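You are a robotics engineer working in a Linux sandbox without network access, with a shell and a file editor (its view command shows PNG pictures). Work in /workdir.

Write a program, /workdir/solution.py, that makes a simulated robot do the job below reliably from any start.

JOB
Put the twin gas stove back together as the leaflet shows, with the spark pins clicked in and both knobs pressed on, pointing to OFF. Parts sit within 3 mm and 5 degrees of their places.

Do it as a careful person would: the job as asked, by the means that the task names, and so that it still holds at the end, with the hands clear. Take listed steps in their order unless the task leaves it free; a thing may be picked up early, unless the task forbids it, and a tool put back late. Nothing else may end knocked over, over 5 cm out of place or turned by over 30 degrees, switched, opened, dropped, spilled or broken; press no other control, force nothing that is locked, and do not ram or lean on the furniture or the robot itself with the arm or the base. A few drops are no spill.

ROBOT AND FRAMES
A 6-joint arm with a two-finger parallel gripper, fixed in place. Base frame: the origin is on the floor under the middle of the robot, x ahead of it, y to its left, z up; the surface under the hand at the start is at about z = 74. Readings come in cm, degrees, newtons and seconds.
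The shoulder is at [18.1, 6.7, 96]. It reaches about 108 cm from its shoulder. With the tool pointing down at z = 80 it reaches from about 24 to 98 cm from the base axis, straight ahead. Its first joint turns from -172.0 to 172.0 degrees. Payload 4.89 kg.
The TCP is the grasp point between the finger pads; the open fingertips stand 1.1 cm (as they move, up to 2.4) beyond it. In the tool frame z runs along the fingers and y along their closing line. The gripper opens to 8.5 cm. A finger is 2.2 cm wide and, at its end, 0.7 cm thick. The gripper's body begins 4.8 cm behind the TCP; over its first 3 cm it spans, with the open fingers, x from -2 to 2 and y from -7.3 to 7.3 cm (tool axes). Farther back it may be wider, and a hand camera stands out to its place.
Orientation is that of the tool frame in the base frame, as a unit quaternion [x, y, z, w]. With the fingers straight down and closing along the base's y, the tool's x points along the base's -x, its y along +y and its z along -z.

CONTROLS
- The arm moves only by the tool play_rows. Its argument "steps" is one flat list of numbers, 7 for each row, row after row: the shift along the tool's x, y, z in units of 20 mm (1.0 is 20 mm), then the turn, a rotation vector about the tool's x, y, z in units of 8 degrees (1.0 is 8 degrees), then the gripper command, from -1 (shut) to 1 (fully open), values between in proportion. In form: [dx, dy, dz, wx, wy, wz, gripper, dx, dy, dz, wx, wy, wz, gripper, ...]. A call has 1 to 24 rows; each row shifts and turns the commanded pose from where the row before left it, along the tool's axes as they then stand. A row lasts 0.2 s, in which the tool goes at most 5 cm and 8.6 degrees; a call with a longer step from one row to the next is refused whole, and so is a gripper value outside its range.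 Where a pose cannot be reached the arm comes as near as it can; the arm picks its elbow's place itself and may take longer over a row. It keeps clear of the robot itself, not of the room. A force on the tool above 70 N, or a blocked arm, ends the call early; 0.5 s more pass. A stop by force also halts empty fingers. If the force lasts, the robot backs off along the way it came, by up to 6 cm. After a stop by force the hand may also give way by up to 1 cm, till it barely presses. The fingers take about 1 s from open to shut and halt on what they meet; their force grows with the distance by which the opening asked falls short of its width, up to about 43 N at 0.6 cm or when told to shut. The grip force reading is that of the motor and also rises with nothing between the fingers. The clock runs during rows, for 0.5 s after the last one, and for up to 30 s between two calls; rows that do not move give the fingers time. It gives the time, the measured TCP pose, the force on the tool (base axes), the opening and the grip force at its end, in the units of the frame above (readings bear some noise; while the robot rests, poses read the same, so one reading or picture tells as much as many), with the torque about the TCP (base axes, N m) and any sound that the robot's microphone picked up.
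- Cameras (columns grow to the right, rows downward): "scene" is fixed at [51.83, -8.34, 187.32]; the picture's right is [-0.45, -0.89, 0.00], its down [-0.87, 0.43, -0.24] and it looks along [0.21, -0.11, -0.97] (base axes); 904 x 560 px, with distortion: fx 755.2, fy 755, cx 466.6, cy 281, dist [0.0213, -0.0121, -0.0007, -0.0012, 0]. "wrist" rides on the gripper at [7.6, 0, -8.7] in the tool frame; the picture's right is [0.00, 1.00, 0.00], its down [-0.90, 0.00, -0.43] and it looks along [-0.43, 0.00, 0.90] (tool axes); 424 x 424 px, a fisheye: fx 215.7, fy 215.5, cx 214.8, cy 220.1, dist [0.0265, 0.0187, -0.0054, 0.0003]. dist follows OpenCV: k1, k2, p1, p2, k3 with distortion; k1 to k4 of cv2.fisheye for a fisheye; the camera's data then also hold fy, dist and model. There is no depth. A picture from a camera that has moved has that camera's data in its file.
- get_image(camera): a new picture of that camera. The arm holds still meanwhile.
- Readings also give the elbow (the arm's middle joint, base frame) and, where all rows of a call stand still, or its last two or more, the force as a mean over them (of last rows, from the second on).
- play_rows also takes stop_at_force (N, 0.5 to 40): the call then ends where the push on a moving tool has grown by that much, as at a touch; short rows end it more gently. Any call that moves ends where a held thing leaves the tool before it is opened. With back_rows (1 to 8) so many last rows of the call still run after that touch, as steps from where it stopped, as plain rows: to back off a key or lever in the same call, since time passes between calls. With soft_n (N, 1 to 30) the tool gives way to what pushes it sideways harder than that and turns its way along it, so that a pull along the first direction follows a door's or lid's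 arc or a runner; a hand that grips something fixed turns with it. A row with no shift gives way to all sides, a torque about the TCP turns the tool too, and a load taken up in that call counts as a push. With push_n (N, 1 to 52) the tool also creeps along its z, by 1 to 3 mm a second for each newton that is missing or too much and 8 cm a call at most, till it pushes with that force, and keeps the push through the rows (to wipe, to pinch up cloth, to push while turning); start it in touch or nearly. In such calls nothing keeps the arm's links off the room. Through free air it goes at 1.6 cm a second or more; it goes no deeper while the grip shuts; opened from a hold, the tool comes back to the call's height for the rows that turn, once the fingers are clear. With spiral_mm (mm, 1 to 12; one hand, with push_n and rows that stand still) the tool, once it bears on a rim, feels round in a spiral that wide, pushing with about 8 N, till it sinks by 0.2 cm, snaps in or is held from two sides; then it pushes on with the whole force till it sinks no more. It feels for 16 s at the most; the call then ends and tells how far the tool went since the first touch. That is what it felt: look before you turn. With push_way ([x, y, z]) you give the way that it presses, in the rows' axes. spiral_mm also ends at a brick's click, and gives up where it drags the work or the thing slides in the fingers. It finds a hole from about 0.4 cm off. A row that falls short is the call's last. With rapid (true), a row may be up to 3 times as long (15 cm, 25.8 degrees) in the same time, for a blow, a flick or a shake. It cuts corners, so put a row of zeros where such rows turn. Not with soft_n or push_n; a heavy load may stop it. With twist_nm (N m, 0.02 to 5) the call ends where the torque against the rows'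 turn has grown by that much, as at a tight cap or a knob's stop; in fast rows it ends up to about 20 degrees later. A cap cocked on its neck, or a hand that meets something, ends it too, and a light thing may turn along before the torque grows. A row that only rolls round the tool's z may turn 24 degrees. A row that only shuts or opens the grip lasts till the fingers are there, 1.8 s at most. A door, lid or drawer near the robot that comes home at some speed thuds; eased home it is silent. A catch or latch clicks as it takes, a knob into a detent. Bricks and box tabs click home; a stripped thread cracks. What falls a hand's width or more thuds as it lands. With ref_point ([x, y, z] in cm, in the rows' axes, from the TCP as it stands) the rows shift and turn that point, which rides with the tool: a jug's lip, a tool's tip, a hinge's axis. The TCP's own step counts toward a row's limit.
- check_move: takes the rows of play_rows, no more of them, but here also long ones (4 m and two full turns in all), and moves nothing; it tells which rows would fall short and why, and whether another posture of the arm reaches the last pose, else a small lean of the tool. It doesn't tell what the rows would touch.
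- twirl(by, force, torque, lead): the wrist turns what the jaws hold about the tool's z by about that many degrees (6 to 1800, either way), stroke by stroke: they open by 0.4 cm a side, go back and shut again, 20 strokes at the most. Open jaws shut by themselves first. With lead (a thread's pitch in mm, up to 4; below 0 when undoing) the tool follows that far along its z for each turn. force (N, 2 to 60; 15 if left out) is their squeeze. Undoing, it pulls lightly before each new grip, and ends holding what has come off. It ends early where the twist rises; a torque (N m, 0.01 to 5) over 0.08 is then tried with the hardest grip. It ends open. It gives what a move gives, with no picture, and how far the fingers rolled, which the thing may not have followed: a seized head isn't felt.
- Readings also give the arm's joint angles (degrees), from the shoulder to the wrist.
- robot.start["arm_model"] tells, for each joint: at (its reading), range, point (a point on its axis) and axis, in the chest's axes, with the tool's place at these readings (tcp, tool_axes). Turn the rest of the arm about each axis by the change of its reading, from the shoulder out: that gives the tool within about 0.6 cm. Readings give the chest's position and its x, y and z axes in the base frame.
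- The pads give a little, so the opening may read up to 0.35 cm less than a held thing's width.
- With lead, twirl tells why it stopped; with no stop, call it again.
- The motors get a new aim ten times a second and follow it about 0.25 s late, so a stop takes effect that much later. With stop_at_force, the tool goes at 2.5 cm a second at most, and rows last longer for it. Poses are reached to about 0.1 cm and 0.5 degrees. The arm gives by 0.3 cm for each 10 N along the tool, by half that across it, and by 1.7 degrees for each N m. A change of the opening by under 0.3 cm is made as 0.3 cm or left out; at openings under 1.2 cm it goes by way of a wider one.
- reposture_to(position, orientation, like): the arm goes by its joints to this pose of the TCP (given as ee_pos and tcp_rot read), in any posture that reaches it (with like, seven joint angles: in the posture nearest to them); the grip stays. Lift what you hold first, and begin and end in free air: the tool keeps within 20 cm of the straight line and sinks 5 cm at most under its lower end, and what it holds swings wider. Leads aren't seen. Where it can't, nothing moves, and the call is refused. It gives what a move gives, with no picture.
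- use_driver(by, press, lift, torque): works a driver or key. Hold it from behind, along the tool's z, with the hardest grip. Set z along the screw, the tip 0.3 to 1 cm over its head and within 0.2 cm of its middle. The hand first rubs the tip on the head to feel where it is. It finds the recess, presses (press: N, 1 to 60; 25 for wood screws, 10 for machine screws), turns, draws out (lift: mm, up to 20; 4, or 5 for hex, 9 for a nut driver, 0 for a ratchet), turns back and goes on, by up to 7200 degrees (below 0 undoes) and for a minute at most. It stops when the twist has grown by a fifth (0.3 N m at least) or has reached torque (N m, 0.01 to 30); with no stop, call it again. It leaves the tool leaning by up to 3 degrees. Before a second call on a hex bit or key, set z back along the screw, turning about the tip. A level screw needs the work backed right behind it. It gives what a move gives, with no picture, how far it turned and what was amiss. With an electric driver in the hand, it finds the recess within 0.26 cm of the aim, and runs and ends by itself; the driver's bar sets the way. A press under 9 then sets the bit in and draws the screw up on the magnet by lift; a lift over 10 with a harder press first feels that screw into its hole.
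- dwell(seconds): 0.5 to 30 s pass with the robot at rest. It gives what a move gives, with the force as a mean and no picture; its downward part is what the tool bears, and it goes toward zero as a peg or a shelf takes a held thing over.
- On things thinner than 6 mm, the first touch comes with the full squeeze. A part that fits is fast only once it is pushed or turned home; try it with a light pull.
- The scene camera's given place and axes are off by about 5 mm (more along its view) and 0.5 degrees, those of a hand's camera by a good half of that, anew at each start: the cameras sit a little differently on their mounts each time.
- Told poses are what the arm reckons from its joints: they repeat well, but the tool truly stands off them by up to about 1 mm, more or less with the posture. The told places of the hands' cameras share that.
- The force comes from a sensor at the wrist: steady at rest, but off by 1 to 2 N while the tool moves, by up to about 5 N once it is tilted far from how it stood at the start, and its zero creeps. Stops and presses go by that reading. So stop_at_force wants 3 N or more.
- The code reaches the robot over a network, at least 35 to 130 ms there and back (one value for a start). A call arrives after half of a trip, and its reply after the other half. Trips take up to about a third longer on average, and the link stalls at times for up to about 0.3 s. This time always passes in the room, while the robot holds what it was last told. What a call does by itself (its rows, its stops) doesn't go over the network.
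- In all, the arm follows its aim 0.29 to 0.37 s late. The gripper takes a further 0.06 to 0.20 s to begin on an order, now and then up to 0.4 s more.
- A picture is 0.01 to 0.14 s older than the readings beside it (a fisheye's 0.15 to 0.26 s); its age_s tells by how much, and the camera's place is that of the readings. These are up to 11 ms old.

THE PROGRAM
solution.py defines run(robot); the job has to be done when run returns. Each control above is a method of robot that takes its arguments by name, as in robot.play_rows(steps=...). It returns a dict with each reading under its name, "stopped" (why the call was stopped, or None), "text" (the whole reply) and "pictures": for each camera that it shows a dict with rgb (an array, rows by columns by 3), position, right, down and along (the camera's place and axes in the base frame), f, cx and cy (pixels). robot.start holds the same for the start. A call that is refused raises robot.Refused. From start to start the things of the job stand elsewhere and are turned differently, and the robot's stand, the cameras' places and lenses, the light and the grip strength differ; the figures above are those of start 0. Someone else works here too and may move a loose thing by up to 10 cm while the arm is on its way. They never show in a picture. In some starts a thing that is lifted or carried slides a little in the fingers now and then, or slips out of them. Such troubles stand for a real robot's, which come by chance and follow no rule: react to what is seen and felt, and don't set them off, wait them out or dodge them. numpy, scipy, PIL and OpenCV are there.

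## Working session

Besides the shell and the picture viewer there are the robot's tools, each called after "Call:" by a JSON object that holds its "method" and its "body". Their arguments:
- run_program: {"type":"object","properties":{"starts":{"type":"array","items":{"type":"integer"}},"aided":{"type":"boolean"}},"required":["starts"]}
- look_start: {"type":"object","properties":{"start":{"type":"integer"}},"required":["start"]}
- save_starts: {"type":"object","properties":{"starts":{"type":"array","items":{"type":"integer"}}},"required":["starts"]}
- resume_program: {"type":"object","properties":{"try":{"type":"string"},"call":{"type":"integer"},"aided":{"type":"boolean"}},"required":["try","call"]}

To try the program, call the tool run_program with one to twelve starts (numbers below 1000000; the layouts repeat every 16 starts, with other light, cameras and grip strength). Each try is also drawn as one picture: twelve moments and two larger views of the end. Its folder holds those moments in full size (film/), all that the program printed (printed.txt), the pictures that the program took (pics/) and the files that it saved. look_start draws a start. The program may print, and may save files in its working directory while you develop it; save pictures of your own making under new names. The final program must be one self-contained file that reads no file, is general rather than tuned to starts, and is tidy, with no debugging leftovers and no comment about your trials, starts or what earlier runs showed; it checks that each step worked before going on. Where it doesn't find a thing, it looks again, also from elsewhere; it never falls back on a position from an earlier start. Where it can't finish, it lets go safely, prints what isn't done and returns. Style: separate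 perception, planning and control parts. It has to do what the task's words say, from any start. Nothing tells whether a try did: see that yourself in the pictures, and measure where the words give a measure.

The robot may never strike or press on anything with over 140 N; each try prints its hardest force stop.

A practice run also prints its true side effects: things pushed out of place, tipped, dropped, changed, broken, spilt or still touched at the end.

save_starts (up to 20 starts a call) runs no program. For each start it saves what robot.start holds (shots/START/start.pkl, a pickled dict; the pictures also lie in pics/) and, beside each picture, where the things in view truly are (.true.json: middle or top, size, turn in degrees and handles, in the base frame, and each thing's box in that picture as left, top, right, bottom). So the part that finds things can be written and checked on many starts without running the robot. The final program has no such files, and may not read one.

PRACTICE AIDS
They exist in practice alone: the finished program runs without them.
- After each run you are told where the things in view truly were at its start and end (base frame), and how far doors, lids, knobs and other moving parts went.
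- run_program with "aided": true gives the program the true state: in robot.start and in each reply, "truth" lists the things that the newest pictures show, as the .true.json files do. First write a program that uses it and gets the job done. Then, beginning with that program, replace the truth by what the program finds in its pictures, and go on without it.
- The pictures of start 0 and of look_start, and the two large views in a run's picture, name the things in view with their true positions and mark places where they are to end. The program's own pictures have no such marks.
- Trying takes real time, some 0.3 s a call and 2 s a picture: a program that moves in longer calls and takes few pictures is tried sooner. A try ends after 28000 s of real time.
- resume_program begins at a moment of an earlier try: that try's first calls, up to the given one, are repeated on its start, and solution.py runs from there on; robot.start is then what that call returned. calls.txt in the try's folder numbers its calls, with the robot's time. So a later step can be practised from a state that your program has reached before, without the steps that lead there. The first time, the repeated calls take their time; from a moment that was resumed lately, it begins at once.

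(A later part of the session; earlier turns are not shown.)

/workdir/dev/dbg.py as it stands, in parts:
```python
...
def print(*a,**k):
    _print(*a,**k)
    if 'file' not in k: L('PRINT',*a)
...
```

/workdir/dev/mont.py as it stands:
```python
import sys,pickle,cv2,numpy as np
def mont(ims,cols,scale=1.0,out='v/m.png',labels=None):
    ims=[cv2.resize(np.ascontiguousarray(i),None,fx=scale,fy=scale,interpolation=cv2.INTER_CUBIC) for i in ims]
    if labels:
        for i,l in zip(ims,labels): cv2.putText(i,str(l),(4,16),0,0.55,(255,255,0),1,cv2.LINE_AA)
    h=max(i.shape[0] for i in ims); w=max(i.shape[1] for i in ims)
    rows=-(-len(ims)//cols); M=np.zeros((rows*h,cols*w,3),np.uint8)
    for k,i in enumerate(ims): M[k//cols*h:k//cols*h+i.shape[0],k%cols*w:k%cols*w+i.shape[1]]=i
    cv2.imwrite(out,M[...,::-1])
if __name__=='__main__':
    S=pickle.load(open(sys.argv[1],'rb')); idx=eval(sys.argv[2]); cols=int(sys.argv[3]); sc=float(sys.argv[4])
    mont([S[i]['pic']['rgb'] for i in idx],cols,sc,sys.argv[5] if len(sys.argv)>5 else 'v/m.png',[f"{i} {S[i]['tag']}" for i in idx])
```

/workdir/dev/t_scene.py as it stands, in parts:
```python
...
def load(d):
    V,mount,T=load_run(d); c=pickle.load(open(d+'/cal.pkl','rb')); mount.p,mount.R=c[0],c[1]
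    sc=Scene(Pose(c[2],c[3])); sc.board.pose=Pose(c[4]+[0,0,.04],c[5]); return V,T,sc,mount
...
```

```bash
cd /workdir; cat dev/lib.py; cat dev/t_hold.py | head -40; cat dev/t_checks.py | head -60; for s in 41 42 43 44 37; do echo == $s; grep -h "seated\|PRINT" runs/016_start$s/log.txt | cut -c1-170 | head -40; done
```

```text
import sys,os,pickle,glob,time,json
sys.path.insert(0,'/workdir/dev')
from mont import mont
for _n in sorted(glob.glob('/workdir/src/*.py')): exec(compile(open(_n).read(),_n,'exec'),globals())
np.set_printoptions(precision=2, suppress=True, linewidth=170)
MOUNT0=Pose([7.62,0,-8.63],Rotation.from_matrix(np.array([[0,-0.9028,-0.4301],[1,0,0],[0,-0.4301,0.9028]])).as_matrix())
def shot_view(s,mount=MOUNT0):
    p=s['pic']
    v=View(p,Pose(s['p'],camera_pose(p).R@MOUNT0.R.T),mount,s['opening']) if p['model']=='fisheye' else View(p,Pose(),camera_pose(p))
    v.rgb=p['rgb']; return v
def overlay(view,bodies,scale=3,centre=None,half=80,gamma=0.7,blockers=()):
    im=(255*(view.rgb/255.)**gamma).astype(np.uint8); x0=y0=0
    if centre is not None:
        c=view.pixels(np.array(centre,float)); x0=int(np.clip(c[0]-half,0,im.shape[1]-2*half)); y0=int(np.clip(c[1]-half,0,im.shape[0]-2*half)); im=im[y0:y0+2*half,x0:x0+2*half]
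    im=cv2.resize(im,None,fx=scale,fy=scale,interpolation=cv2.INTER_CUBIC)
    for b in bodies:
        t=Trace(b,view,blockers)
        if not len(t.pixel): continue
        for p,k in zip(t.pixel,t.support()):
            cv2.circle(im,tuple(int(v) for v in np.round(((p-[x0,y0]+.5)*scale-.5)*16)),14,(int(255*(1-k)),int(255*k),0),-1,cv2.LINE_AA,4)
    return im
def rect(view,o,ex,ey,w,px=480,gamma=0.8,step=0.5,norm=True):
    u=(np.arange(px)+.5)/px*w-w/2
    P=np.asarray(o,float)+u[None,:,None]*np.asarray(ex,float)-u[:,None,None]*np.asarray(ey,float)
    im=cv2.remap(view.rgb,view.pixels(P).astype(np.float32),None,cv2.INTER_CUBIC).astype(float)
    if norm: lo,hi=np.percentile(im,[0.5,99.5]); im=np.clip((im-lo)/(hi-lo),0,1)*255
    return (255*(im/255.)**gamma).astype(np.uint8)
RS=turn(Z,-135)
PINS={0:(70.35,-18.05),2:(66.8,-14.5),3:(59.75,-7.45),4:(56.2,-18.05),5:(66.8,-7.45),6:(63.25,-3.85),8:(59.75,-7.45),9:(63.25,-18.05),10:(49.15,-11),11:(56.2,-25.1),12:(56.2,-11)}
import sys; sys.path.insert(0,'/workdir/dev')
from lib import *
KINDS={k.name:k for k in [PIN,DISH,KNOB,SUPPORT,*CUPS.values(),*RINGS.values(),*TOPS.values()]}
def load(run):
    S=pickle.load(open(f'runs/{run}/shots.pkl','rb')); E=pickle.load(open(f'runs/{run}/events.pkl','rb')); c=pickle.load(open(f'runs/{run}/cal.pkl','rb'))
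    return S,E,Pose(*c[:2]),Pose(*c[2:4]),Pose(*c[4:6])
if __name__=='__main__':
    ims=[]
    for run in sys.argv[2:]:
        S,E,M,ST,BD=load(run)
        for e in E:
            if e[0]=='hold' and sys.argv[1] in e[1]:
                v=shot_view(S[e[3]],M); k=KINDS[e[1]]; b=Body(k.shape,v.hand@Pose(*e[4]).inv)
                half=int(max(45,k.width*27)); sc=520/(2*half)
                ims+= [overlay(v,[],sc,b.centre,half),overlay(v,[b],sc,b.centre,half)]
    ims=[cv2.resize(i,(520,520)) for i in ims]
    rows=[np.hstack(ims[i:i+4]+[np.zeros_like(ims[0])]*(4-len(ims[i:i+4]))) for i in range(0,len(ims),4)]
    cv2.imwrite('v/a.png',np.vstack(rows)[...,::-1])
import sys; sys.path.insert(0,'/workdir/dev')
from t_model import *
rng=np.random.default_rng(0)
def scene_of(s,ST,BD):
    sc=Scene(ST); sc.board.pose=BD; sc.parts=truth_scene(s,ST,BD); return sc
R=collections.defaultdict(lambda:collections.defaultdict(list))
for run in RUNS:
    S,E,M,ST,BD=load(run)
    for e in E:
        if e[0] not in('seated','hold'): continue
        k=KINDS[e[1]]; v=shot_view(S[e[3]],M); sc=scene_of(S[e[3]],ST,BD); nm=k.name.split()[-1]
        if e[0]=='seated':
            seat=Pose(*e[5]); me=Part(k,seat); near=min([p for p in sc.parts if p.kind is k],key=lambda p:np.linalg.norm(p.centre-me.centre)); sc.parts.remove(near); B=sc.blockers(me)
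            def chk(P):
                s,Q=best_reading(k,[P],Pose(k.shape.centre),slack(.06,.06,.03,.3,.3,1*bool(k.period)),[v],B); return s,np.linalg.norm(Q(k.shape.centre)-P(k.shape.centre))
            s,d=chk(seat); R[nm]['true'].append(s); R[nm]['true d'].append(d)
            for lab,sh,tl in (('s.35',.35,0),('s.7',.7,0),('t6',0,6),('t12',0,12),('up.5',0,0)):
                w=turn(Z,rng.uniform(0,360))[:,0]; piv=Pose(-k.width*w*(k is not PIN))
                P=(seat@piv@Pose(R=turn(np.cross(Z,w),tl))@piv.inv).shifted(sh*w-.5*Z*(lab=='up.5'))
                s,d=chk(P); R[nm][lab].append(s*(d<.2))
        else:
            pv=Pose(e[5],e[4][1]); P=v.hand@Pose(*e[4]).inv
            if k.push: continue
            s0,Q=best_reading(k,[P],pv,slack(.05,.03,.05,.5,.5,.5),[v],[])
            s1,Q=best_reading(k,[P],pv,slack(.3,.03,.3,3 if k is DISH else .5,5,1),[v],[]); tw=(P@pv).twist_to(Q@pv)
            R[nm]['hold0'].append(s0); R[nm]['gain'].append(s1-s0); R[nm]['hx'].append(tw[0]); R[nm]['hz'].append(tw[2]); R[nm]['htilt'].append(np.degrees(tw[4]))
for nm,d in R.items():
    print(nm,'; '.join(f'{l} {np.percentile(x,[0,50,100])}' for l,x in d.items()))
== 41
[ 58   150s]   seated spark pin 2 0.59 off [-0.03  0.04 -0.  ] tilt 0.0 yaw 0.0 | vs seat  truth-est [ 0.    0.02 -0.03] tilt 1 yaw -165.0
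[ 83   205s]   seated spark pin 2 0.65 off [ 0.01 -0.06 -0.2 ] tilt 1.4 yaw -0.1 | vs seat  truth-est [ 0.   -0.05 -0.03] tilt 0 yaw -146.0
[101   243s]   seated drip dish 2 0.71 off [-0.06 -0.    0.  ] tilt 0.3 yaw 0.0 | vs seat  truth-est [-0.07 -0.02 -0.07] tilt 0 yaw -59.0
[120   285s]   seated drip dish 2 0.70 off [ 0.06 -0.03  0.02] tilt 0.2 yaw 0.0 | vs seat  truth-est [ 0.08 -0.08 -0.07] tilt 0 yaw 142.0
[137   320s]   seated large burner cup 2 0.72 off [-0.01  0.03 -0.02] tilt 0.3 yaw 0.0 | vs seat  truth-est [ 0.    0.05 -0.1 ] tilt 0 yaw -73.0
[155   360s]   seated small burner cup 2 0.71 off [ 0.02  0.01 -0.03] tilt 0.4 yaw -0.0 | vs seat  truth-est [ 0.   -0.01 -0.1 ] tilt 0 yaw -47.0
[172   395s]   seated large flame ring 2 0.77 off [-0.02  0.07 -0.04] tilt 0.4 yaw 0.0 | vs seat  truth-est [ 0.    0.05 -0.11] tilt 0 yaw -153.0
[190   432s]   seated small flame ring 2 0.76 off [ 0.05  0.11 -0.03] tilt 0.2 yaw 0.0 | vs seat  truth-est [ 0.08  0.06 -0.11] tilt 0 yaw -158.0
[207   467s]   seated large burner top 2 0.65 off [-0.01 -0.05 -0.01] tilt 0.1 yaw -0.0 | vs seat  truth-est [ 0.   -0.09 -0.02] tilt 0 yaw 139.0
[224   502s]   seated small burner top 2 0.70 off [-0.12 -0.04 -0.01] tilt 0.0 yaw -0.0 | vs seat  truth-est [-0.14 -0.01 -0.02] tilt 0 yaw 63.0
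[242   541s]   seated stove knob 2 0.74 off [ 0.01 -0.   -0.  ] tilt 0.2 yaw -0.4 | vs seat  truth-est [0.   0.05 0.02] tilt 0 yaw -135.0
[261   584s]   seated stove knob 2 0.69 off [ 0.02  0.01 -0.  ] tilt 0.0 yaw -0.2 | vs seat  truth-est [ 0.01 -0.02  0.02] tilt 0 yaw -135.0
[278   618s]   seated pan support 2 0.81 off [ 0.02 -0.03 -0.  ] tilt 0.0 yaw -0.1 | vs seat  truth-est [ 0.   -0.09  0.01] tilt 0 yaw -45.0
[295   654s]   seated pan support 2 0.82 off [ 0.1  -0.01  0.  ] tilt 0.2 yaw 0.0 | vs seat  truth-est [ 0.15 -0.01  0.01] tilt 0 yaw 45.0
[301   667s]   seated pan support 3 0.82 off [ 0.02 -0.03 -0.01] tilt 0.1 yaw -0.0 | vs seat  truth-est [ 0.   -0.09  0.01] tilt 0 yaw -45.0
[301   667s]   seated large burner top 3 0.56 off [ 0.   -0.02 -0.03] tilt 0.2 yaw -0.0 | vs seat  truth-est [ 0.   -0.09 -0.02] tilt 0 yaw 139.0
[308   684s]   seated pan support 3 0.85 off [ 0.1  -0.   -0.03] tilt 0.1 yaw 0.1 | vs seat  truth-est [ 0.15 -0.01  0.01] tilt 0 yaw 45.0
[308   684s]   seated small burner top 3 0.55 off [-0.05 -0.03 -0.07] tilt 0.1 yaw 0.0 | vs seat  truth-est [-0.14 -0.01 -0.02] tilt 0 yaw 63.0
[310   689s] PRINT The stove is back together.
[310   689s] PRINT calls 310 pics 89 cpu 62
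== 42
[ 58   146s]   seated spark pin 2 0.74 off [ 0.   -0.09 -0.16] tilt 2.4 yaw 0.0 | vs seat  truth-est [0.07 0.03 0.04] tilt 1 yaw -165.0
[ 83   201s]   seated spark pin 2 0.67 off [-0.01 -0.08 -0.18] tilt 3.0 yaw 0.3 | vs seat  truth-est [0.08 0.09 0.04] tilt 1 yaw -155.0
[102   240s]   seated drip dish 2 0.64 off [0.06 0.   0.02] tilt 0.3 yaw 0.0 | vs seat  truth-est [ 0.07  0.06 -0.  ] tilt 0 yaw 156.0
[119   277s]   seated drip dish 2 0.69 off [ 0.04 -0.    0.04] tilt 0.2 yaw 0.0 | vs seat  truth-est [ 0.14  0.05 -0.  ] tilt 0 yaw 165.0
[137   317s]   seated large burner cup 2 0.68 off [ 0.06 -0.05 -0.  ] tilt 0.6 yaw -0.0 | vs seat  truth-est [ 0.07  0.06 -0.03] tilt 0 yaw -60.0
[155   357s]   seated small burner cup 2 0.69 off [ 0.03 -0.05 -0.02] tilt 0.3 yaw 0.0 | vs seat  truth-est [ 0.07 -0.02 -0.03] tilt 0 yaw -62.0
[172   391s]   seated large flame ring 2 0.73 off [ 0.02  0.08 -0.02] tilt 0.4 yaw 0.0 | vs seat  truth-est [ 0.    0.13 -0.04] tilt 0 yaw -172.0
[189   426s]   seated small flame ring 2 0.73 off [-0.01 -0.04 -0.04] tilt 0.2 yaw 0.0 | vs seat  truth-est [ 0.    0.05 -0.04] tilt 0 yaw -67.0
[206   460s]   seated large burner top 2 0.63 off [-0.02 -0.05 -0.02] tilt 0.2 yaw 0.0 | vs seat  truth-est [-0.07  0.06  0.05] tilt 0 yaw -138.0
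[223   494s]   seated small burner top 2 0.74 off [ 0.01  0.   -0.03] tilt 2.7 yaw 0.0 | vs seat  truth-est [0.07 0.12 0.05] tilt 0 yaw -25.0
[242   534s]   seated stove knob 2 0.72 off [ 0.03 -0.03 -0.  ] tilt 0.1 yaw -0.4 | vs seat  truth-est [0.07 0.06 0.09] tilt 0 yaw -135.0
[261   577s]   seated stove knob 2 0.70 off [-0.   -0.02  0.01] tilt 0.1 yaw -0.5 | vs seat  truth-est [0.   0.05 0.09] tilt 0 yaw -135.0
[278   611s]   seated pan support 2 0.79 off [ 0.08 -0.03 -0.01] tilt 0.1 yaw -0.3 | vs seat  truth-est [0.07 0.06 0.08] tilt 0 yaw -135.0
[295   645s]   seated pan support 2 0.83 off [-0.02  0.04  0.01] tilt 0.2 yaw 0.3 | vs seat  truth-est [0.   0.05 0.08] tilt 0 yaw -135.0
[301   659s]   seated pan support 3 0.81 off [ 0.07 -0.04  0.01] tilt 0.1 yaw -0.3 | vs seat  truth-est [0.07 0.06 0.08] tilt 0 yaw -135.0
[301   659s]   seated large burner top 3 0.53 off [-0.01 -0.03 -0.05] tilt 0.1 yaw 0.0 | vs seat  truth-est [-0.07  0.06  0.05] tilt 0 yaw -138.0
[308   676s]   seated pan support 3 0.83 off [-0.04  0.04 -0.  ] tilt 0.0 yaw 0.2 | vs seat  truth-est [0.   0.05 0.08] tilt 0 yaw -135.0
[308   676s]   seated small burner top 3 0.64 off [-0.   -0.   -0.08] tilt 0.1 yaw 0.0 | vs seat  truth-est [0.07 0.12 0.05] tilt 0 yaw -25.0
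[310   681s] PRINT The stove is back together.
[310   681s] PRINT calls 310 pics 89 cpu 61
== 43
[ 58   147s]   seated spark pin 2 0.58 off [-0.03 -0.09 -0.26] tilt 1.4 yaw 0.1 | vs seat  truth-est [-0.11 -0.08 -0.05] tilt 0 yaw -155.0
[ 83   203s]   seated spark pin 2 0.52 off [-0.03 -0.01 -0.  ] tilt 0.0 yaw -0.0 | vs seat  truth-est [-0.04 -0.05 -0.05] tilt 0 yaw -138.0
[100   240s]   seated drip dish 2 0.65 off [-0.04  0.01  0.  ] tilt 0.4 yaw 0.0 | vs seat  truth-est [-0.1  -0.05 -0.09] tilt 0 yaw -112.0
[119   281s]   seated drip dish 2 0.67 off [ 0.01 -0.07  0.02] tilt 0.1 yaw 0.0 | vs seat  truth-est [-0.1  -0.09 -0.09] tilt 0 yaw -162.0
[121   288s] PRINT large burner cup on the left: the large burner top is not where it was
[147   343s]   seated large burner cup 2 0.68 off [ 0.03 -0.05 -0.02] tilt 0.5 yaw -0.0 | vs seat  truth-est [-0.03 -0.12 -0.11] tilt 0 yaw -83.0
[164   378s]   seated small burner cup 2 0.67 off [ 0.01  0.03 -0.01] tilt 0.3 yaw -0.0 | vs seat  truth-est [-0.1   0.05 -0.11] tilt 0 yaw -54.0
[181   414s]   seated large flame ring 2 0.75 off [ 0.01  0.05 -0.03] tilt 0.3 yaw -0.0 | vs seat  truth-est [-0.03  0.02 -0.13] tilt 0 yaw -140.0
[198   449s]   seated small flame ring 2 0.75 off [ 0.06 -0.01 -0.2 ] tilt 3.9 yaw 0.3 | vs seat  truth-est [-0.03 -0.02 -0.13] tilt 0 yaw -90.0
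[215   485s]   seated large burner top 2 0.63 off [-0.02 -0.09 -0.01] tilt 0.1 yaw -0.0 | vs seat  truth-est [-0.03  0.02 -0.04] tilt 0 yaw -101.0
[232   519s]   seated small burner top 2 0.74 off [ 0.05  0.07 -0.13] tilt 6.8 yaw 0.1 | vs seat  truth-est [ 0.04  0.05 -0.04] tilt 0 yaw -161.0
[241   539s]   seated small burner top 6 0.68 off [ 0.06  0.04 -0.06] tilt 0.1 yaw 0.0 | vs seat  truth-est [ 0.04  0.05 -0.04] tilt 0 yaw -161.0
[259   580s]   seated stove knob 2 0.73 off [ 0.01 -0.02 -0.  ] tilt 0.1 yaw -0.3 | vs seat  truth-est [-0.09 -0.04  0.  ] tilt 0 yaw -135.0
[277   618s]   seated stove knob 2 0.72 off [-0.01  0.   -0.01] tilt 0.1 yaw -0.1 | vs seat  truth-est [-0.02 -0.03  0.  ] tilt 0 yaw -135.0
[294   652s]   seated pan support 2 0.82 off [ 0.04 -0.03 -0.01] tilt 0.1 yaw -0.3 | vs seat  truth-est [-0.03 -0.12 -0.01] tilt 0 yaw 135.0
[311   686s]   seated pan support 2 0.83 off [ 0.03 -0.04 -0.02] tilt 0.2 yaw -0.4 | vs seat  truth-est [-0.03 -0.02 -0.01] tilt 0 yaw -135.0
[317   700s]   seated pan support 3 0.81 off [ 0.06 -0.04 -0.02] tilt 0.0 yaw -0.3 | vs seat  truth-est [-0.03 -0.12 -0.01] tilt 0 yaw 135.0
[317   700s]   seated large burner top 3 0.54 off [ 0.06 -0.03 -0.04] tilt 0.1 yaw -0.0 | vs seat  truth-est [-0.03  0.02 -0.04] tilt 0 yaw -101.0
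[324   718s]   seated pan support 3 0.85 off [ 0.01 -0.02 -0.03] tilt 0.0 yaw -0.4 | vs seat  truth-est [-0.03 -0.02 -0.01] tilt 0 yaw -135.0
[324   718s]   seated small burner top 3 0.60 off [ 0.05  0.05 -0.07] tilt 0.1 yaw -0.0 | vs seat  truth-est [ 0.04  0.05 -0.04] tilt 0 yaw -161.0
[326   723s] PRINT The stove is back together.
[326   723s] PRINT calls 326 pics 98 cpu 67
== 44
[ 58   142s]   seated spark pin 2 0.61 off [-0.   -0.03 -0.01] tilt 0.0 yaw 0.0 | vs seat  truth-est [-0.05 -0.11  0.  ] tilt 1 yaw -165.0
[ 83   196s]   seated spark pin 2 0.56 off [-0.03  0.    0.  ] tilt 0.0 yaw -0.0 | vs seat  truth-est [-0.05 -0.03  0.  ] tilt 1 yaw -145.0
[102   239s]   seated drip dish 2 0.68 off [ 0.05 -0.05 -0.  ] tilt 0.1 yaw 0.0 | vs seat  truth-est [ 0.02 -0.14 -0.04] tilt 0 yaw 52.0
[120   276s]   seated drip dish 2 0.69 off [0.08 0.01 0.01] tilt 0.2 yaw -0.0 | vs seat  truth-est [ 0.02 -0.06 -0.04] tilt 0 yaw -99.0
[138   312s]   seated large burner cup 2 0.69 off [ 0.05 -0.02 -0.01] tilt 0.4 yaw 0.0 | vs seat  truth-est [ 0.02 -0.14 -0.06] tilt 0 yaw -113.0
[156   350s]   seated small burner cup 2 0.72 off [ 0.02  0.   -0.01] tilt 0.4 yaw -0.0 | vs seat  truth-est [ 0.02 -0.06 -0.06] tilt 0 yaw -43.0
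[162   364s] PRINT large flame ring on the left: the large flame ring is not between the fingers
[189   422s]   seated large flame ring 2 0.76 off [-0.02  0.12 -0.04] tilt 0.4 yaw 0.0 | vs seat  truth-est [-0.12 -0.   -0.08] tilt 0 yaw 163.0
[206   457s]   seated small flame ring 2 0.74 off [-0.    0.03 -0.02] tilt 0.3 yaw 0.0 | vs seat  truth-est [-0.12 -0.06 -0.08] tilt 0 yaw -60.0
[223   489s]   seated large burner top 2 0.64 off [-0.07 -0.06  0.  ] tilt 0.1 yaw 0.0 | vs seat  truth-est [-0.12 -0.14  0.01] tilt 0 yaw -132.0
[229   502s] PRINT small burner top on the right: the small burner top is not between the fingers
[255   558s]   seated small burner top 2 0.67 off [-0.04 -0.04 -0.07] tilt 1.5 yaw -0.1 | vs seat  truth-est [-0.05 -0.13  0.01] tilt 0 yaw 40.0
[273   594s]   seated stove knob 2 0.73 off [-0.02  0.02 -0.01] tilt 0.2 yaw -0.1 | vs seat  truth-est [-0.05 -0.07  0.05] tilt 0 yaw -135.0
[291   631s]   seated stove knob 2 0.68 off [ 0.   -0.    0.01] tilt 0.1 yaw -0.7 | vs seat  truth-est [-0.04 -0.14  0.05] tilt 0 yaw -135.0
[308   664s]   seated pan support 2 0.82 off [ 0.09 -0.02  0.01] tilt 0.0 yaw 0.3 | vs seat  truth-est [ 0.02 -0.14  0.04] tilt 0 yaw 135.0
[325   699s]   seated pan support 2 0.82 off [-0.01 -0.06  0.03] tilt 0.2 yaw 0.5 | vs seat  truth-est [-0.05 -0.13  0.04] tilt 0 yaw -44.0
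[331   711s]   seated pan support 3 0.83 off [ 0.07 -0.04  0.01] tilt 0.1 yaw 0.3 | vs seat  truth-est [ 0.02 -0.14  0.04] tilt 0 yaw 135.0
[331   711s]   seated large burner top 3 0.57 off [-0.08 -0.03 -0.04] tilt 0.1 yaw -0.0 | vs seat  truth-est [-0.12 -0.14  0.01] tilt 0 yaw -132.0
[338   728s]   seated pan support 3 0.84 off [ 0.   -0.06  0.01] tilt 0.0 yaw 0.5 | vs seat  truth-est [-0.05 -0.13  0.04] tilt 0 yaw -44.0
[338   728s]   seated small burner top 3 0.58 off [-0.   -0.04 -0.05] tilt 0.1 yaw 0.0 | vs seat  truth-est [-0.05 -0.13  0.01] tilt 0 yaw 40.0
[340   733s] PRINT The stove is back together.
[340   733s] PRINT calls 340 pics 101 cpu 71
== 37
[ 58   151s]   seated spark pin 2 0.71 off [ 0.   -0.07 -0.01] tilt 0.1 yaw 0.0 | vs seat  truth-est [-0.02 -0.05 -0.05] tilt 0 yaw -150.0
[ 83   205s]   seated spark pin 2 0.66 off [-0.01  0.02 -0.18] tilt 7.8 yaw -0.3 | vs seat  truth-est [-0.09 -0.04 -0.05] tilt 2 yaw -153.0
[ 91   222s]   seated spark pin 6 0.61 off [-0.01 -0.03 -0.01] tilt 0.0 yaw 0.0 | vs seat  truth-est [-0.09 -0.04 -0.05] tilt 2 yaw -153.0
[108   258s]   seated drip dish 2 0.66 off [-0.02  0.    0.02] tilt 0.4 yaw 0.0 | vs seat  truth-est [-0.09 -0.09 -0.09] tilt 0 yaw -1.0
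[126   297s]   seated drip dish 2 0.68 off [0.04 0.03 0.05] tilt 0.1 yaw 0.0 | vs seat  truth-est [ 0.06 -0.01 -0.09] tilt 0 yaw -36.0
[132   311s] PRINT large burner cup on the left: the large burner cup is not between the fingers
[158   363s]   seated large burner cup 2 0.72 off [ 0.03 -0.06 -0.  ] tilt 0.5 yaw -0.0 | vs seat  truth-est [-0.01 -0.16 -0.12] tilt 0 yaw -149.0
[175   398s]   seated small burner cup 2 0.67 off [-0.04 -0.02 -0.01] tilt 0.3 yaw -0.0 | vs seat  truth-est [-0.08 -0.01 -0.12] tilt 0 yaw -42.0
[194   435s]   seated large flame ring 2 0.71 off [-0.04  0.08 -0.02] tilt 0.3 yaw 0.0 | vs seat  truth-est [-0.09  0.05 -0.13] tilt 0 yaw 166.0
[214   490s]   seated small flame ring 2 0.73 off [-0.14 -0.02 -0.03] tilt 0.2 yaw -0.0 | vs seat  truth-est [-0.15 -0.08 -0.13] tilt 0 yaw 15.0
[231   524s]   seated large burner top 2 0.72 off [-0.05 -0.04  0.01] tilt 9.4 yaw 0.1 | vs seat  truth-est [-0.01 -0.02 -0.04] tilt 0 yaw -131.0
[239   540s]   seated large burner top 6 0.64 off [-0.01 -0.01 -0.02] tilt 0.2 yaw -0.0 | vs seat  truth-est [-0.01 -0.02 -0.04] tilt 0 yaw -131.0
[256   574s]   seated small burner top 2 0.67 off [-0.05  0.03 -0.09] tilt 5.8 yaw -0.2 | vs seat  truth-est [-0.08 -0.01 -0.04] tilt 0 yaw 42.0
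[264   590s]   seated small burner top 6 0.66 off [-0.02  0.05 -0.15] tilt 4.2 yaw -0.0 | vs seat  truth-est [-0.08 -0.01 -0.04] tilt 0 yaw 42.0
[282   629s]   seated stove knob 2 0.71 off [ 0.   -0.01  0.  ] tilt 0.1 yaw -0.5 | vs seat  truth-est [-0.08 -0.09 -0.  ] tilt 0 yaw -135.0
[301   669s]   seated stove knob 2 0.75 off [ 0.01  0.   -0.01] tilt 0.0 yaw 0.1 | vs seat  truth-est [-0.01 -0.08 -0.  ] tilt 0 yaw -135.0
[318   707s]   seated pan support 2 0.80 off [-0.09 -0.01  0.02] tilt 0.2 yaw 0.2 | vs seat  truth-est [-0.16 -0.02 -0.01] tilt 0 yaw -45.0
[318   707s] PRINT pan support on the right: no grasp was found for the pan support
[327   727s] PRINT pan support on the right: no grasp was found for the pan support
[336   749s] PRINT pan support on the right: no grasp was found for the pan support
[345   772s] PRINT pan support on the right: no grasp was found for the pan support
[354   795s] PRINT pan support on the right: no grasp was found for the pan support
[363   818s] PRINT pan support on the right: no grasp was found for the pan support
[372   840s] PRINT pan support on the right: no grasp was found for the pan support
[381   863s] PRINT pan support on the right: no grasp was found for the pan support
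[390   886s] PRINT pan support on the right: no grasp was found for the pan support
[399   908s] PRINT pan support on the right: no grasp was found for the pan support
[408   931s] PRINT Stopped: gave up on the pan support on the right.
[410   938s] PRINT Not done: pan support on the right
[410   938s] PRINT calls 410 pics 136 cpu 107
```

```bash
cd /workdir; for s in 37 43 44; do echo == $s; grep -h -B4 -A8 "PRINT.*\(between\|not where\)" runs/016_start$s/log.txt | grep -v "rows" | cut -c1-200; done; echo; grep -h "review.* d [0-4] " runs/016_start*/log.txt | awk '{print $(NF-0)}' >/dev/null; grep -h "review.* d [0-4] " runs/016_start*/log.txt | sed 's/.*review //' | cut -c1-90 | sort | awk '{printf "%s\n",$0}' | head -100
```

```text
== 37
[120   287s]   touch [ 0.02 -0.02 -0.06] 
[126   297s]   seated drip dish 2 0.68 off [0.04 0.03 0.05] tilt 0.1 yaw 0.0 | vs seat  truth-est [ 0.06 -0.01 -0.09] tilt 0 yaw -36.0
[126   297s] plan ==== large burner cup at [-24.48  -4.43   1.4 ] ptilt 1 lean 0 depth 0.80 open 8.0 tooltilt 1 roll 80 w 5.8 goal tilt 0 tool 0 (0.7s)
[132   311s]   review large burner cup 0.07 d 2 moved [ 0.06 -0.04  0.  ]  truth-est [-5.7   4.48  0.15] tilt 13 yaw -137.0
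[132   311s] PRINT large burner cup on the left: the large burner cup is not between the fingers
[141   328s]   sight large burner cup 0.63 [-30.42   0.42   1.37] tilt 0
[141   328s] search 1 of 1 (4.3s)
[141   328s] plan ==== large burner cup at [-30.42   0.42   1.37] ptilt 0 lean 0 depth 0.80 open 8.0 tooltilt 0 roll -0 w 5.8 goal tilt 0 tool 0 (0.4s)
[147   342s]   review large burner cup 0.58 d 2 moved [ 0.05 -0.    0.  ]  truth-est [ 0.   -0.08 -0.02] tilt 0 yaw -138.0
[148   344s] set_opening 5.81 (0.0s)
[149   346s]       in hand [ 0.07  0.08 -0.07] tilt 0 exp 0 dyaw -14 w 5.81
[151   350s]   hold large burner cup 0.68 slid [ 0.03  0.02 -0.05] [ 0.2 -0.5 -0. ] tilt 0.6  truth-est [-0.07 -0.11 -0.04] tilt 0 yaw -149.0
== 43
[113   271s]   touch [-0.    0.02 -0.06] 
[119   281s]   seated drip dish 2 0.67 off [ 0.01 -0.07  0.02] tilt 0.1 yaw 0.0 | vs seat  truth-est [-0.1  -0.09 -0.09] tilt 0 yaw -162.0
[119   281s] plan ==== large burner cup at [-24.52  -4.49   1.41] ptilt 0 lean 0 depth 0.80 open 8.0 tooltilt 0 roll 77 w 5.8 goal tilt 0 tool 0 (0.7s)
[121   288s]   review large burner top 0.39 d 19 moved [-0.04  0.03  0.  ]  truth-est [-0.07 -0.05  0.02] tilt 30 yaw -116.0
[121   288s] PRINT large burner cup on the left: the large burner top is not where it was
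[130   306s]   review stove knob 0.44 d 15 moved [-0.05  0.04  0.  ]  truth-est [-0.02  0.03  0.02] tilt 0 yaw 110.0
[130   306s]   sight large burner top 0.79 [-15.09 -17.9    0.28] tilt 30
[130   306s] search 1 of 1 (3.5s)
[130   306s] plan ==== large burner cup at [-24.51  -4.49   1.41] ptilt 0 lean 0 depth 0.80 open 8.0 tooltilt 0 roll 62 w 5.8 goal tilt 0 tool 0 (0.6s)
[136   322s]   review large burner cup 0.61 d 2 moved [ 0.04 -0.04  0.  ]  truth-est [-0.03 -0.1  -0.06] tilt 0 yaw -135.0
[137   323s] set_opening 5.76 (0.0s)
[138   326s]       in hand [ 0.12 -0.01 -0.02] tilt 0 exp 0 dyaw 22 w 5.76
[140   329s]   hold large burner cup 0.66 slid [ 0.01  0.   -0.  ] [ 0.1 -0.3  0. ] tilt 0.5  truth-est [-0.08 -0.12  0.03] tilt 0 yaw -83.0
== 44
[150   342s]   touch [-0.02 -0.07 -0.03] 
[156   350s]   seated small burner cup 2 0.72 off [ 0.02  0.   -0.01] tilt 0.4 yaw -0.0 | vs seat  truth-est [ 0.02 -0.06 -0.06] tilt 0 yaw -43.0
[156   350s] plan ==== large flame ring at [-23.5  -12.47   0.81] ptilt 0 lean 0 depth 0.42 open 8.0 tooltilt 0 roll -21 w 5.8 goal tilt 0 tool 0 (0.9s)
[162   364s]   review large flame ring 0.06 d 2 moved [-0.02 -0.01  0.  ]  truth-est [-1.96  9.33  0.  ] tilt 0 yaw -139.0
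[162   364s] PRINT large flame ring on the left: the large flame ring is not between the fingers
[171   383s]   sight large flame ring 0.82 [-25.42  -3.02   0.76] tilt 0
[171   383s] search 1 of 1 (4.4s)
[171   383s] plan ==== large flame ring at [-25.42  -3.02   0.76] ptilt 0 lean 0 depth 0.42 open 8.0 tooltilt 0 roll -43 w 5.8 goal tilt 0 tool 0 (0.9s)
[177   399s]   review large flame ring 0.68 d 2 moved [-0.01  0.02  0.  ]  truth-est [-0.01 -0.12  0.06] tilt 0 yaw -139.0
[178   401s] set_opening 5.75 (0.0s)
[179   403s]       in hand [ 0.01  0.12 -0.06] tilt 0 exp 0 dyaw 8 w 5.75
[181   406s]   hold large flame ring 0.72 slid [ 0.21  0.   -0.2 ] [-0.   0.4 -0. ] tilt 0.6  truth-est [-0.07  0.06 -0.09] tilt 1 yaw 163.0
--
[217   481s]   touch [ 0.04  0.04 -0.05] 
[223   489s]   seated large burner top 2 0.64 off [-0.07 -0.06  0.  ] tilt 0.1 yaw 0.0 | vs seat  truth-est [-0.12 -0.14  0.01] tilt 0 yaw -132.0
[223   489s] plan ==== small burner top at [ -3.26 -18.1    0.14] ptilt 34 lean 0 depth 0.34 open 6.2 tooltilt 34 roll 36 w 3.96 goal tilt 0 tool 0 (2.0s)
[229   502s]   review small burner top 0.40 d 2 moved [-0.26  0.46 -0.  ]  truth-est [ 0.18  0.56 -0.12] tilt 25 yaw 28.0
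[229   502s] PRINT small burner top on the right: the small burner top is not between the fingers
[238   520s]   sight small burner top 0.80 [ -3.27 -18.11  -0.08] tilt 25
[238   520s]   sight small burner top 0.58 [ -3.29 -18.26   0.24] tilt 155
[238   520s] search 1 of 1 (3.3s)
[238   520s] plan ==== small burner top at [ -3.27 -18.11  -0.08] ptilt 25 lean 0 depth 0.34 open 6.2 tooltilt 25 roll 37 w 3.96 goal tilt 0 tool 0 (2.5s)
[244   536s]   review small burner top 0.76 d 2 moved [ 0.07 -0.08  0.  ]  truth-est [ 0.   -0.2   0.09] tilt 25 yaw 28.0
[245   538s] set_opening 3.91 (0.0s)
[246   540s]       in hand [ 0.12 -0.05 -0.09] tilt 25 exp 25 dyaw 171 w 3.91
[248   544s]   hold small burner top 0.77 slid [ 0.    0.01 -0.  ] [-0.   0.2 -0. ] tilt 0.0  truth-est [-0.06 -0.17  0.08] tilt 1 yaw 40.0

large burner cup 0.07 d 2 moved [ 0.06 -0.04  0.  ]  truth-est [-5.7   4.48  0.15] tilt 13
large burner cup 0.54 d 2 moved [0.02 0.01 0.  ]  truth-est [0.12 0.08 0.05] tilt 0 yaw 15
large burner cup 0.58 d 2 moved [ 0.05 -0.    0.  ]  truth-est [ 0.   -0.08 -0.02] tilt 0 
large burner cup 0.61 d 2 moved [ 0.03 -0.01  0.  ]  truth-est [0.1  0.05 0.03] tilt 0 yaw
large burner cup 0.61 d 2 moved [ 0.04 -0.04  0.  ]  truth-est [-0.03 -0.1  -0.06] tilt 0 
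large burner cup 0.69 d 2 moved [0.01 0.01 0.  ]  truth-est [-0.01 -0.06 -0.  ] tilt 0 yaw
large burner cup 0.72 d 2 moved [ 0.01 -0.04  0.  ]  truth-est [-0.04 -0.05 -0.05] tilt 0 
large burner top 0.67 d 2 moved [ 0.02 -0.01  0.  ]  truth-est [-0.05 -0.11  0.07] tilt 30
large burner top 0.69 d 2 moved [ 0.01 -0.01  0.  ]  truth-est [0.06 0.09 0.11] tilt 0 yaw
large burner top 0.74 d 2 moved [-0.01 -0.02  0.  ]  truth-est [-0.04 -0.01  0.04] tilt 0 
large burner top 0.76 d 2 moved [ 0.06 -0.    0.  ]  truth-est [ 0.   -0.13 -0.02] tilt 0 
large burner top 0.80 d 2 moved [ 0.01 -0.03  0.  ]  truth-est [ 0.04 -0.08  0.04] tilt 0 
large burner top 0.80 d 2 moved [ 0.03 -0.01  0.  ]  truth-est [0.01 0.14 0.07] tilt 0 yaw
large flame ring 0.06 d 2 moved [-0.02 -0.01  0.  ]  truth-est [-1.96  9.33  0.  ] tilt 0 
large flame ring 0.61 d 2 moved [-0.08  0.03  0.  ]  truth-est [0.05 0.05 0.06] tilt 0 yaw
large flame ring 0.66 d 2 moved [-0.02 -0.02  0.  ]  truth-est [-0.1  -0.06 -0.02] tilt 0 
large flame ring 0.66 d 2 moved [-0.06  0.02  0.  ]  truth-est [-0.01  0.08  0.02] tilt 0 
large flame ring 0.68 d 2 moved [-0.01  0.02  0.  ]  truth-est [-0.01 -0.12  0.06] tilt 0 
large flame ring 0.68 d 2 moved [-0.01  0.03  0.  ]  truth-est [ 0.07  0.   -0.01] tilt 0 
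large flame ring 0.68 d 2 moved [-0.02 -0.01  0.  ]  truth-est [-0.08 -0.11 -0.07] tilt 0 
small burner cup 0.67 d 2 moved [-0.   -0.01  0.  ]  truth-est [ 0.04 -0.01 -0.02] tilt 0 
small burner cup 0.69 d 2 moved [-0.   -0.02  0.  ]  truth-est [-0.04  0.05 -0.  ] tilt 0 
small burner cup 0.70 d 2 moved [-0.01 -0.04  0.  ]  truth-est [-0.11 -0.14 -0.03] tilt 0 
small burner cup 0.73 d 2 moved [ 0.03 -0.03  0.  ]  truth-est [-0.1  -0.04 -0.11] tilt 0 
small burner cup 0.74 d 2 moved [-0.02  0.01  0.  ]  truth-est [-0.01 -0.04 -0.04] tilt 0 
small burner cup 0.74 d 2 moved [-0.02 -0.03  0.  ]  truth-est [-0.06 -0.04 -0.07] tilt 0 
small burner top 0.40 d 2 moved [-0.26  0.46 -0.  ]  truth-est [ 0.18  0.56 -0.12] tilt 25
small burner top 0.69 d 2 moved [ 0.02 -0.01  0.  ]  truth-est [ 0.02 -0.03  0.06] tilt 38
small burner top 0.75 d 2 moved [ 0.03 -0.07  0.  ]  truth-est [-0.01  0.05  0.07] tilt 0 
small burner top 0.76 d 2 moved [ 0.07 -0.08  0.  ]  truth-est [ 0.   -0.2   0.09] tilt 25
small burner top 0.76 d 2 moved [-0.   -0.02 -0.  ]  truth-est [-0.04  0.03 -0.07] tilt 40
small burner top 0.79 d 2 moved [ 0.03 -0.05  0.  ]  truth-est [-0.08 -0.    0.  ] tilt 0 
small flame ring 0.55 d 2 moved [-0.02  0.06  0.  ]  truth-est [ 0.07  0.03 -0.  ] tilt 0 
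small flame ring 0.60 d 2 moved [ 0.05 -0.06  0.  ]  truth-est [-0.04 -0.11  0.11] tilt 30
small flame ring 0.65 d 2 moved [ 0.03 -0.08  0.  ]  truth-est [ 0.05  0.   -0.04] tilt 0 
small flame ring 0.67 d 2 moved [ 0.03 -0.02  0.  ]  truth-est [-0.04 -0.04 -0.03] tilt 32
small flame ring 0.69 d 2 moved [0.02 0.02 0.  ]  truth-est [-0.06  0.04 -0.11] tilt 0 yaw
small flame ring 0.71 d 2 moved [ 0.05 -0.    0.  ]  truth-est [-0.06 -0.04 -0.03] tilt 0 
spark pin 0.41 d 2 moved [0.01 0.01 0.  ]  truth-est [-0.05  0.09 -0.04] tilt 0 yaw -135.0
spark pin 0.55 d 2 moved [0.04 0.01 0.  ]  truth-est [-0.09 -0.05 -0.04] tilt 0 yaw -135.0
spark pin 0.56 d 2 moved [-0.04 -0.03  0.  ]  truth-est [-0.01  0.11  0.02] tilt 0 yaw -13
spark pin 0.60 d 2 moved [0.03 0.   0.  ]  truth-est [-0.03  0.15  0.05] tilt 0 yaw -135.0
spark pin 0.62 d 2 moved [ 0.06 -0.01  0.  ]  truth-est [-0.1  -0.01  0.03] tilt 0 yaw -13
spark pin 0.64 d 2 moved [ 0.16 -0.06  0.  ]  truth-est [0.03 0.03 0.04] tilt 0 yaw -135.0
spark pin 0.66 d 2 moved [ 0.17 -0.03  0.  ]  truth-est [ 0.07 -0.08 -0.04] tilt 0 yaw -13
spark pin 0.67 d 2 moved [ 0.04 -0.01  0.  ]  truth-est [0.07 0.07 0.03] tilt 0 yaw -135.0
spark pin 0.69 d 2 moved [0.13 0.02 0.  ]  truth-est [ 0.12 -0.05  0.01] tilt 0 yaw -135.0
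spark pin 0.70 d 2 moved [ 0.01 -0.05  0.  ]  truth-est [0.01 0.04 0.01] tilt 0 yaw -135.0
spark pin 0.72 d 2 moved [ 0.05 -0.02  0.  ]  truth-est [-0.07 -0.02  0.03] tilt 0 yaw -13
spark pin 0.73 d 2 moved [ 0.02 -0.03  0.  ]  truth-est [-0.09  0.05 -0.04] tilt 0 yaw -13
stove knob 0.46 d 2 moved [ 0.03 -0.    0.  ]  truth-est [-0.06 -0.15  0.13] tilt 0 yaw -1
stove knob 0.48 d 2 moved [ 0.04  0.03 -0.  ]  truth-est [0.   0.   0.01] tilt 0 yaw -95.0
stove knob 0.51 d 2 moved [-0.08 -0.04  0.  ]  truth-est [-0.12 -0.13  0.15] tilt 32 yaw 1
stove knob 0.54 d 2 moved [ 0.05 -0.09 -0.  ]  truth-est [-0.05 -0.13  0.11] tilt 26 yaw -
stove knob 0.55 d 2 moved [ 0.   -0.04 -0.  ]  truth-est [-0.02  0.1   0.12] tilt 0 yaw 12
stove knob 0.55 d 2 moved [-0.01  0.06  0.  ]  truth-est [0.02 0.11 0.04] tilt 0 yaw 8.0
stove knob 0.56 d 2 moved [-0.02 -0.02 -0.  ]  truth-est [-0.04 -0.05  0.02] tilt 0 yaw 11
stove knob 0.57 d 2 moved [0.05 0.01 0.  ]  truth-est [ 0.07 -0.08  0.06] tilt 0 yaw -135.
stove knob 0.59 d 2 moved [ 0.04 -0.01 -0.  ]  truth-est [ 0.01 -0.03  0.03] tilt 32 yaw 7
stove knob 0.63 d 2 moved [0.01 0.03 0.  ]  truth-est [-0.07 -0.03 -0.08] tilt 31 yaw -82.
```

```bash
cd /workdir; grep -h "pan support" runs/012_start21/log.txt | cut -c1-200 | head; grep -h "pan support" runs/016_start37/log.txt | cut -c1-200 | head -20; cat dev/t_model.py | head -30; python - <<'E'
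import pickle
tl=pickle.load(open('runs/016_start37/tl.pkl','rb'))
for t in tl[-1][-1]: print(t)
E
```

```text
[ 33    67s]   sight pan support 0.84 [-41.41  13.53   2.77] tilt 6
[ 33    67s]   sight pan support 0.82 [34.5   8.24  3.1 ] tilt 0
[301   669s] plan ==== pan support at [34.5   8.24  3.1 ] ptilt 0 lean 0 depth 1.30 open 2.7 tooltilt 0 roll 39 w 0.52 goal tilt 0 tool 0 (0.5s)
[311   693s]   hold pan support 0.79 slid [ 0.    0.01 -0.07] [ 0.1 -0.2  0. ] tilt 0.1  truth-est [-0.02 -0.04 -0.12] tilt 0 yaw -45.0
[318   707s]   seated pan support 2 0.80 off [-0.09 -0.01  0.02] tilt 0.2 yaw 0.2 | vs seat  truth-est [-0.16 -0.02 -0.01] tilt 0 yaw -45.0
[318   707s] PRINT pan support on the right: no grasp was found for the pan support
[327   727s]   sight pan support 0.80 [-41.36  13.49   2.81] tilt 6
[327   727s] PRINT pan support on the right: no grasp was found for the pan support
[336   749s]   sight pan support 0.80 [-41.37  13.49   2.81] tilt 6
[336   749s] PRINT pan support on the right: no grasp was found for the pan support
[345   772s]   sight pan support 0.80 [-41.39  13.5    2.78] tilt 6
[345   772s] PRINT pan support on the right: no grasp was found for the pan support
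[354   795s]   sight pan support 0.80 [-41.4   13.5    2.78] tilt 6
[354   795s] PRINT pan support on the right: no grasp was found for the pan support
[363   818s]   sight pan support 0.80 [-41.38  13.5    2.8 ] tilt 6
[363   818s] PRINT pan support on the right: no grasp was found for the pan support
[372   840s]   sight pan support 0.80 [-41.39  13.5    2.79] tilt 6
[372   840s] PRINT pan support on the right: no grasp was found for the pan support
[381   863s]   sight pan support 0.79 [-41.39  13.5    2.78] tilt 6
[381   863s] PRINT pan support on the right: no grasp was found for the pan support
import sys; sys.path.insert(0,'/workdir/dev')
from t_hold import *
from scipy.optimize import minimize
def truth_scene(s,ST,BD):
    out=[]
    for t in s['truth']:
        if t['name'] in KINDS:
            k=KINDS[t['name']]; R=turn(Z,t['yaw']); c=np.array(t['centre'],float)
            h=k.shape.points[:,2].max()
            p=Part(k,Pose(c-h/2*Z,R)); p.t=t
            out.append(p)
    return out
def dataset(word,runs,far=24,most=70):
    D=[]
    for run in runs:
        S,E,M,ST,BD=load(run); inhand={e[3]:e for e in E if e[0] in('hold','gripped')}
        for i,s in enumerate(S):
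            P=truth_scene(s,ST,BD); v=None
            for p in P:
                if word not in p.kind.name or p.t['tilt']>0: continue
                z=p.pose.p[2]-75.1
                levels=np.array([0,-1.1]+[st.seat.p[2] for st in leaflet_steps() if st.kind is p.kind])
                held=i in inhand and inhand[i][1]==p.kind.name and np.linalg.norm(p.centre-s['p'])<8
                if np.abs(levels-z).min()<0.15: p.pose.p[2]=ST.p[2]+levels[np.abs(levels-z).argmin()]
                elif not held: continue
                v=v or shot_view(s,M)
                B=[Body(STOVE,ST)]+[q for q in P if q is not p and np.linalg.norm(q.centre-p.centre)<12]
                d=np.linalg.norm(v.camera.p-p.centre)
                if d<far and unit(v.camera.inv(p.centre))[2]>0.6 and Trace(p,v,B).in_sight>(0.3 if held else 0.7): D.append((p,v,B,d))
    D.sort(key=lambda r:r[3]); idx=(np.linspace(0,1,min(most,len(D)))**1.5*(len(D)-1)).astype(int)
{'name': 'drip dish', 'centre': [87.7, -13.4, 81.5], 'size': [12.5, 12.5, 1.3], 'yaw': -1.0, 'tilt': 0, 'foot_top_z': [80.9, 82.2]}
{'name': 'large burner cup', 'centre': [87.7, -13.4, 82.9], 'size': [5.8, 5.8, 2.9], 'yaw': -149.0, 'tilt': 0, 'foot_top_z': [81.5, 84.4]}
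{'name': 'large flame ring', 'centre': [87.8, -13.5, 84.6], 'size': [5.8, 5.8, 1.7], 'yaw': 166.0, 'tilt': 0, 'foot_top_z': [83.8, 85.5]}
{'name': 'large burner top', 'centre': [87.7, -13.5, 85.7], 'size': [5.4, 5.4, 1.6], 'yaw': -131.0, 'tilt': 0, 'foot_top_z': [84.9, 86.5]}
{'name': 'pan support', 'centre': [113.3, 4.6, 77.9], 'size': [15.6, 15.6, 6.2], 'yaw': 178.0, 'tilt': 6, 'foot_top_z': [73.9, 81.9]}
{'name': 'drip dish', 'centre': [72.9, -28.4, 81.5], 'size': [12.5, 12.5, 1.3], 'yaw': -36.0, 'tilt': 0, 'foot_top_z': [80.9, 82.2]}
{'name': 'small burner cup', 'centre': [72.9, -28.2, 82.9], 'size': [4.4, 4.4, 2.9], 'yaw': -45.0, 'tilt': 0, 'foot_top_z': [81.5, 84.4]}
{'name': 'small flame ring', 'centre': [72.9, -28.3, 84.6], 'size': [4.4, 4.4, 1.7], 'yaw': 15.0, 'tilt': 0, 'foot_top_z': [83.8, 85.5]}
{'name': 'small burner top', 'centre': [72.9, -28.3, 85.7], 'size': [4.0, 4.0, 1.6], 'yaw': 42.0, 'tilt': 0, 'foot_top_z': [84.9, 86.5]}
{'name': 'pan support', 'centre': [87.8, -13.4, 84.0], 'size': [15.6, 15.6, 6.2], 'yaw': -45.0, 'tilt': 0, 'foot_top_z': [80.9, 87.1]}
{'name': 'stove knob', 'centre': [70.4, -16.4, 82.3], 'size': [3.6, 3.6, 2.2], 'yaw': -135.0, 'tilt': 0, 'foot_top_z': [81.2, 83.4]}
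{'name': 'spark pin', 'centre': [75.5, -30.9, 83.3], 'size': [0.8, 0.8, 3.8], 'yaw': -153.0, 'tilt': 1, 'foot_top_z': [81.4, 85.2]}
{'name': 'stove knob', 'centre': [75.8, -11.0, 82.3], 'size': [3.6, 3.6, 2.2], 'yaw': -135.0, 'tilt': 0, 'foot_top_z': [81.2, 83.4]}
{'name': 'twin stove', 'centre': [78.5, -19.8, 78.7], 'size': [41.0, 21.0, 7.3], 'yaw': -135.0, 'tilt': 0, 'foot_top_z': [75.1, 82.4]}
{'name': 'gas stove board', 'centre': [74.6, -15.2, 75.2], 'size': [88.0, 34.0, 2.5], 'yaw': -135.0, 'tilt': 0, 'foot_top_z': [74.0, 76.5]}
{'name': 'gas stove leaflet', 'centre': [78.9, -53.1, 87.3], 'size': [42.0, 19.3, 26.5], 'yaw': -135.0, 'tilt': 0, 'foot_top_z': [74.0, 100.5]}grep: runs/012_start21/log.txt: No such file or directory
```

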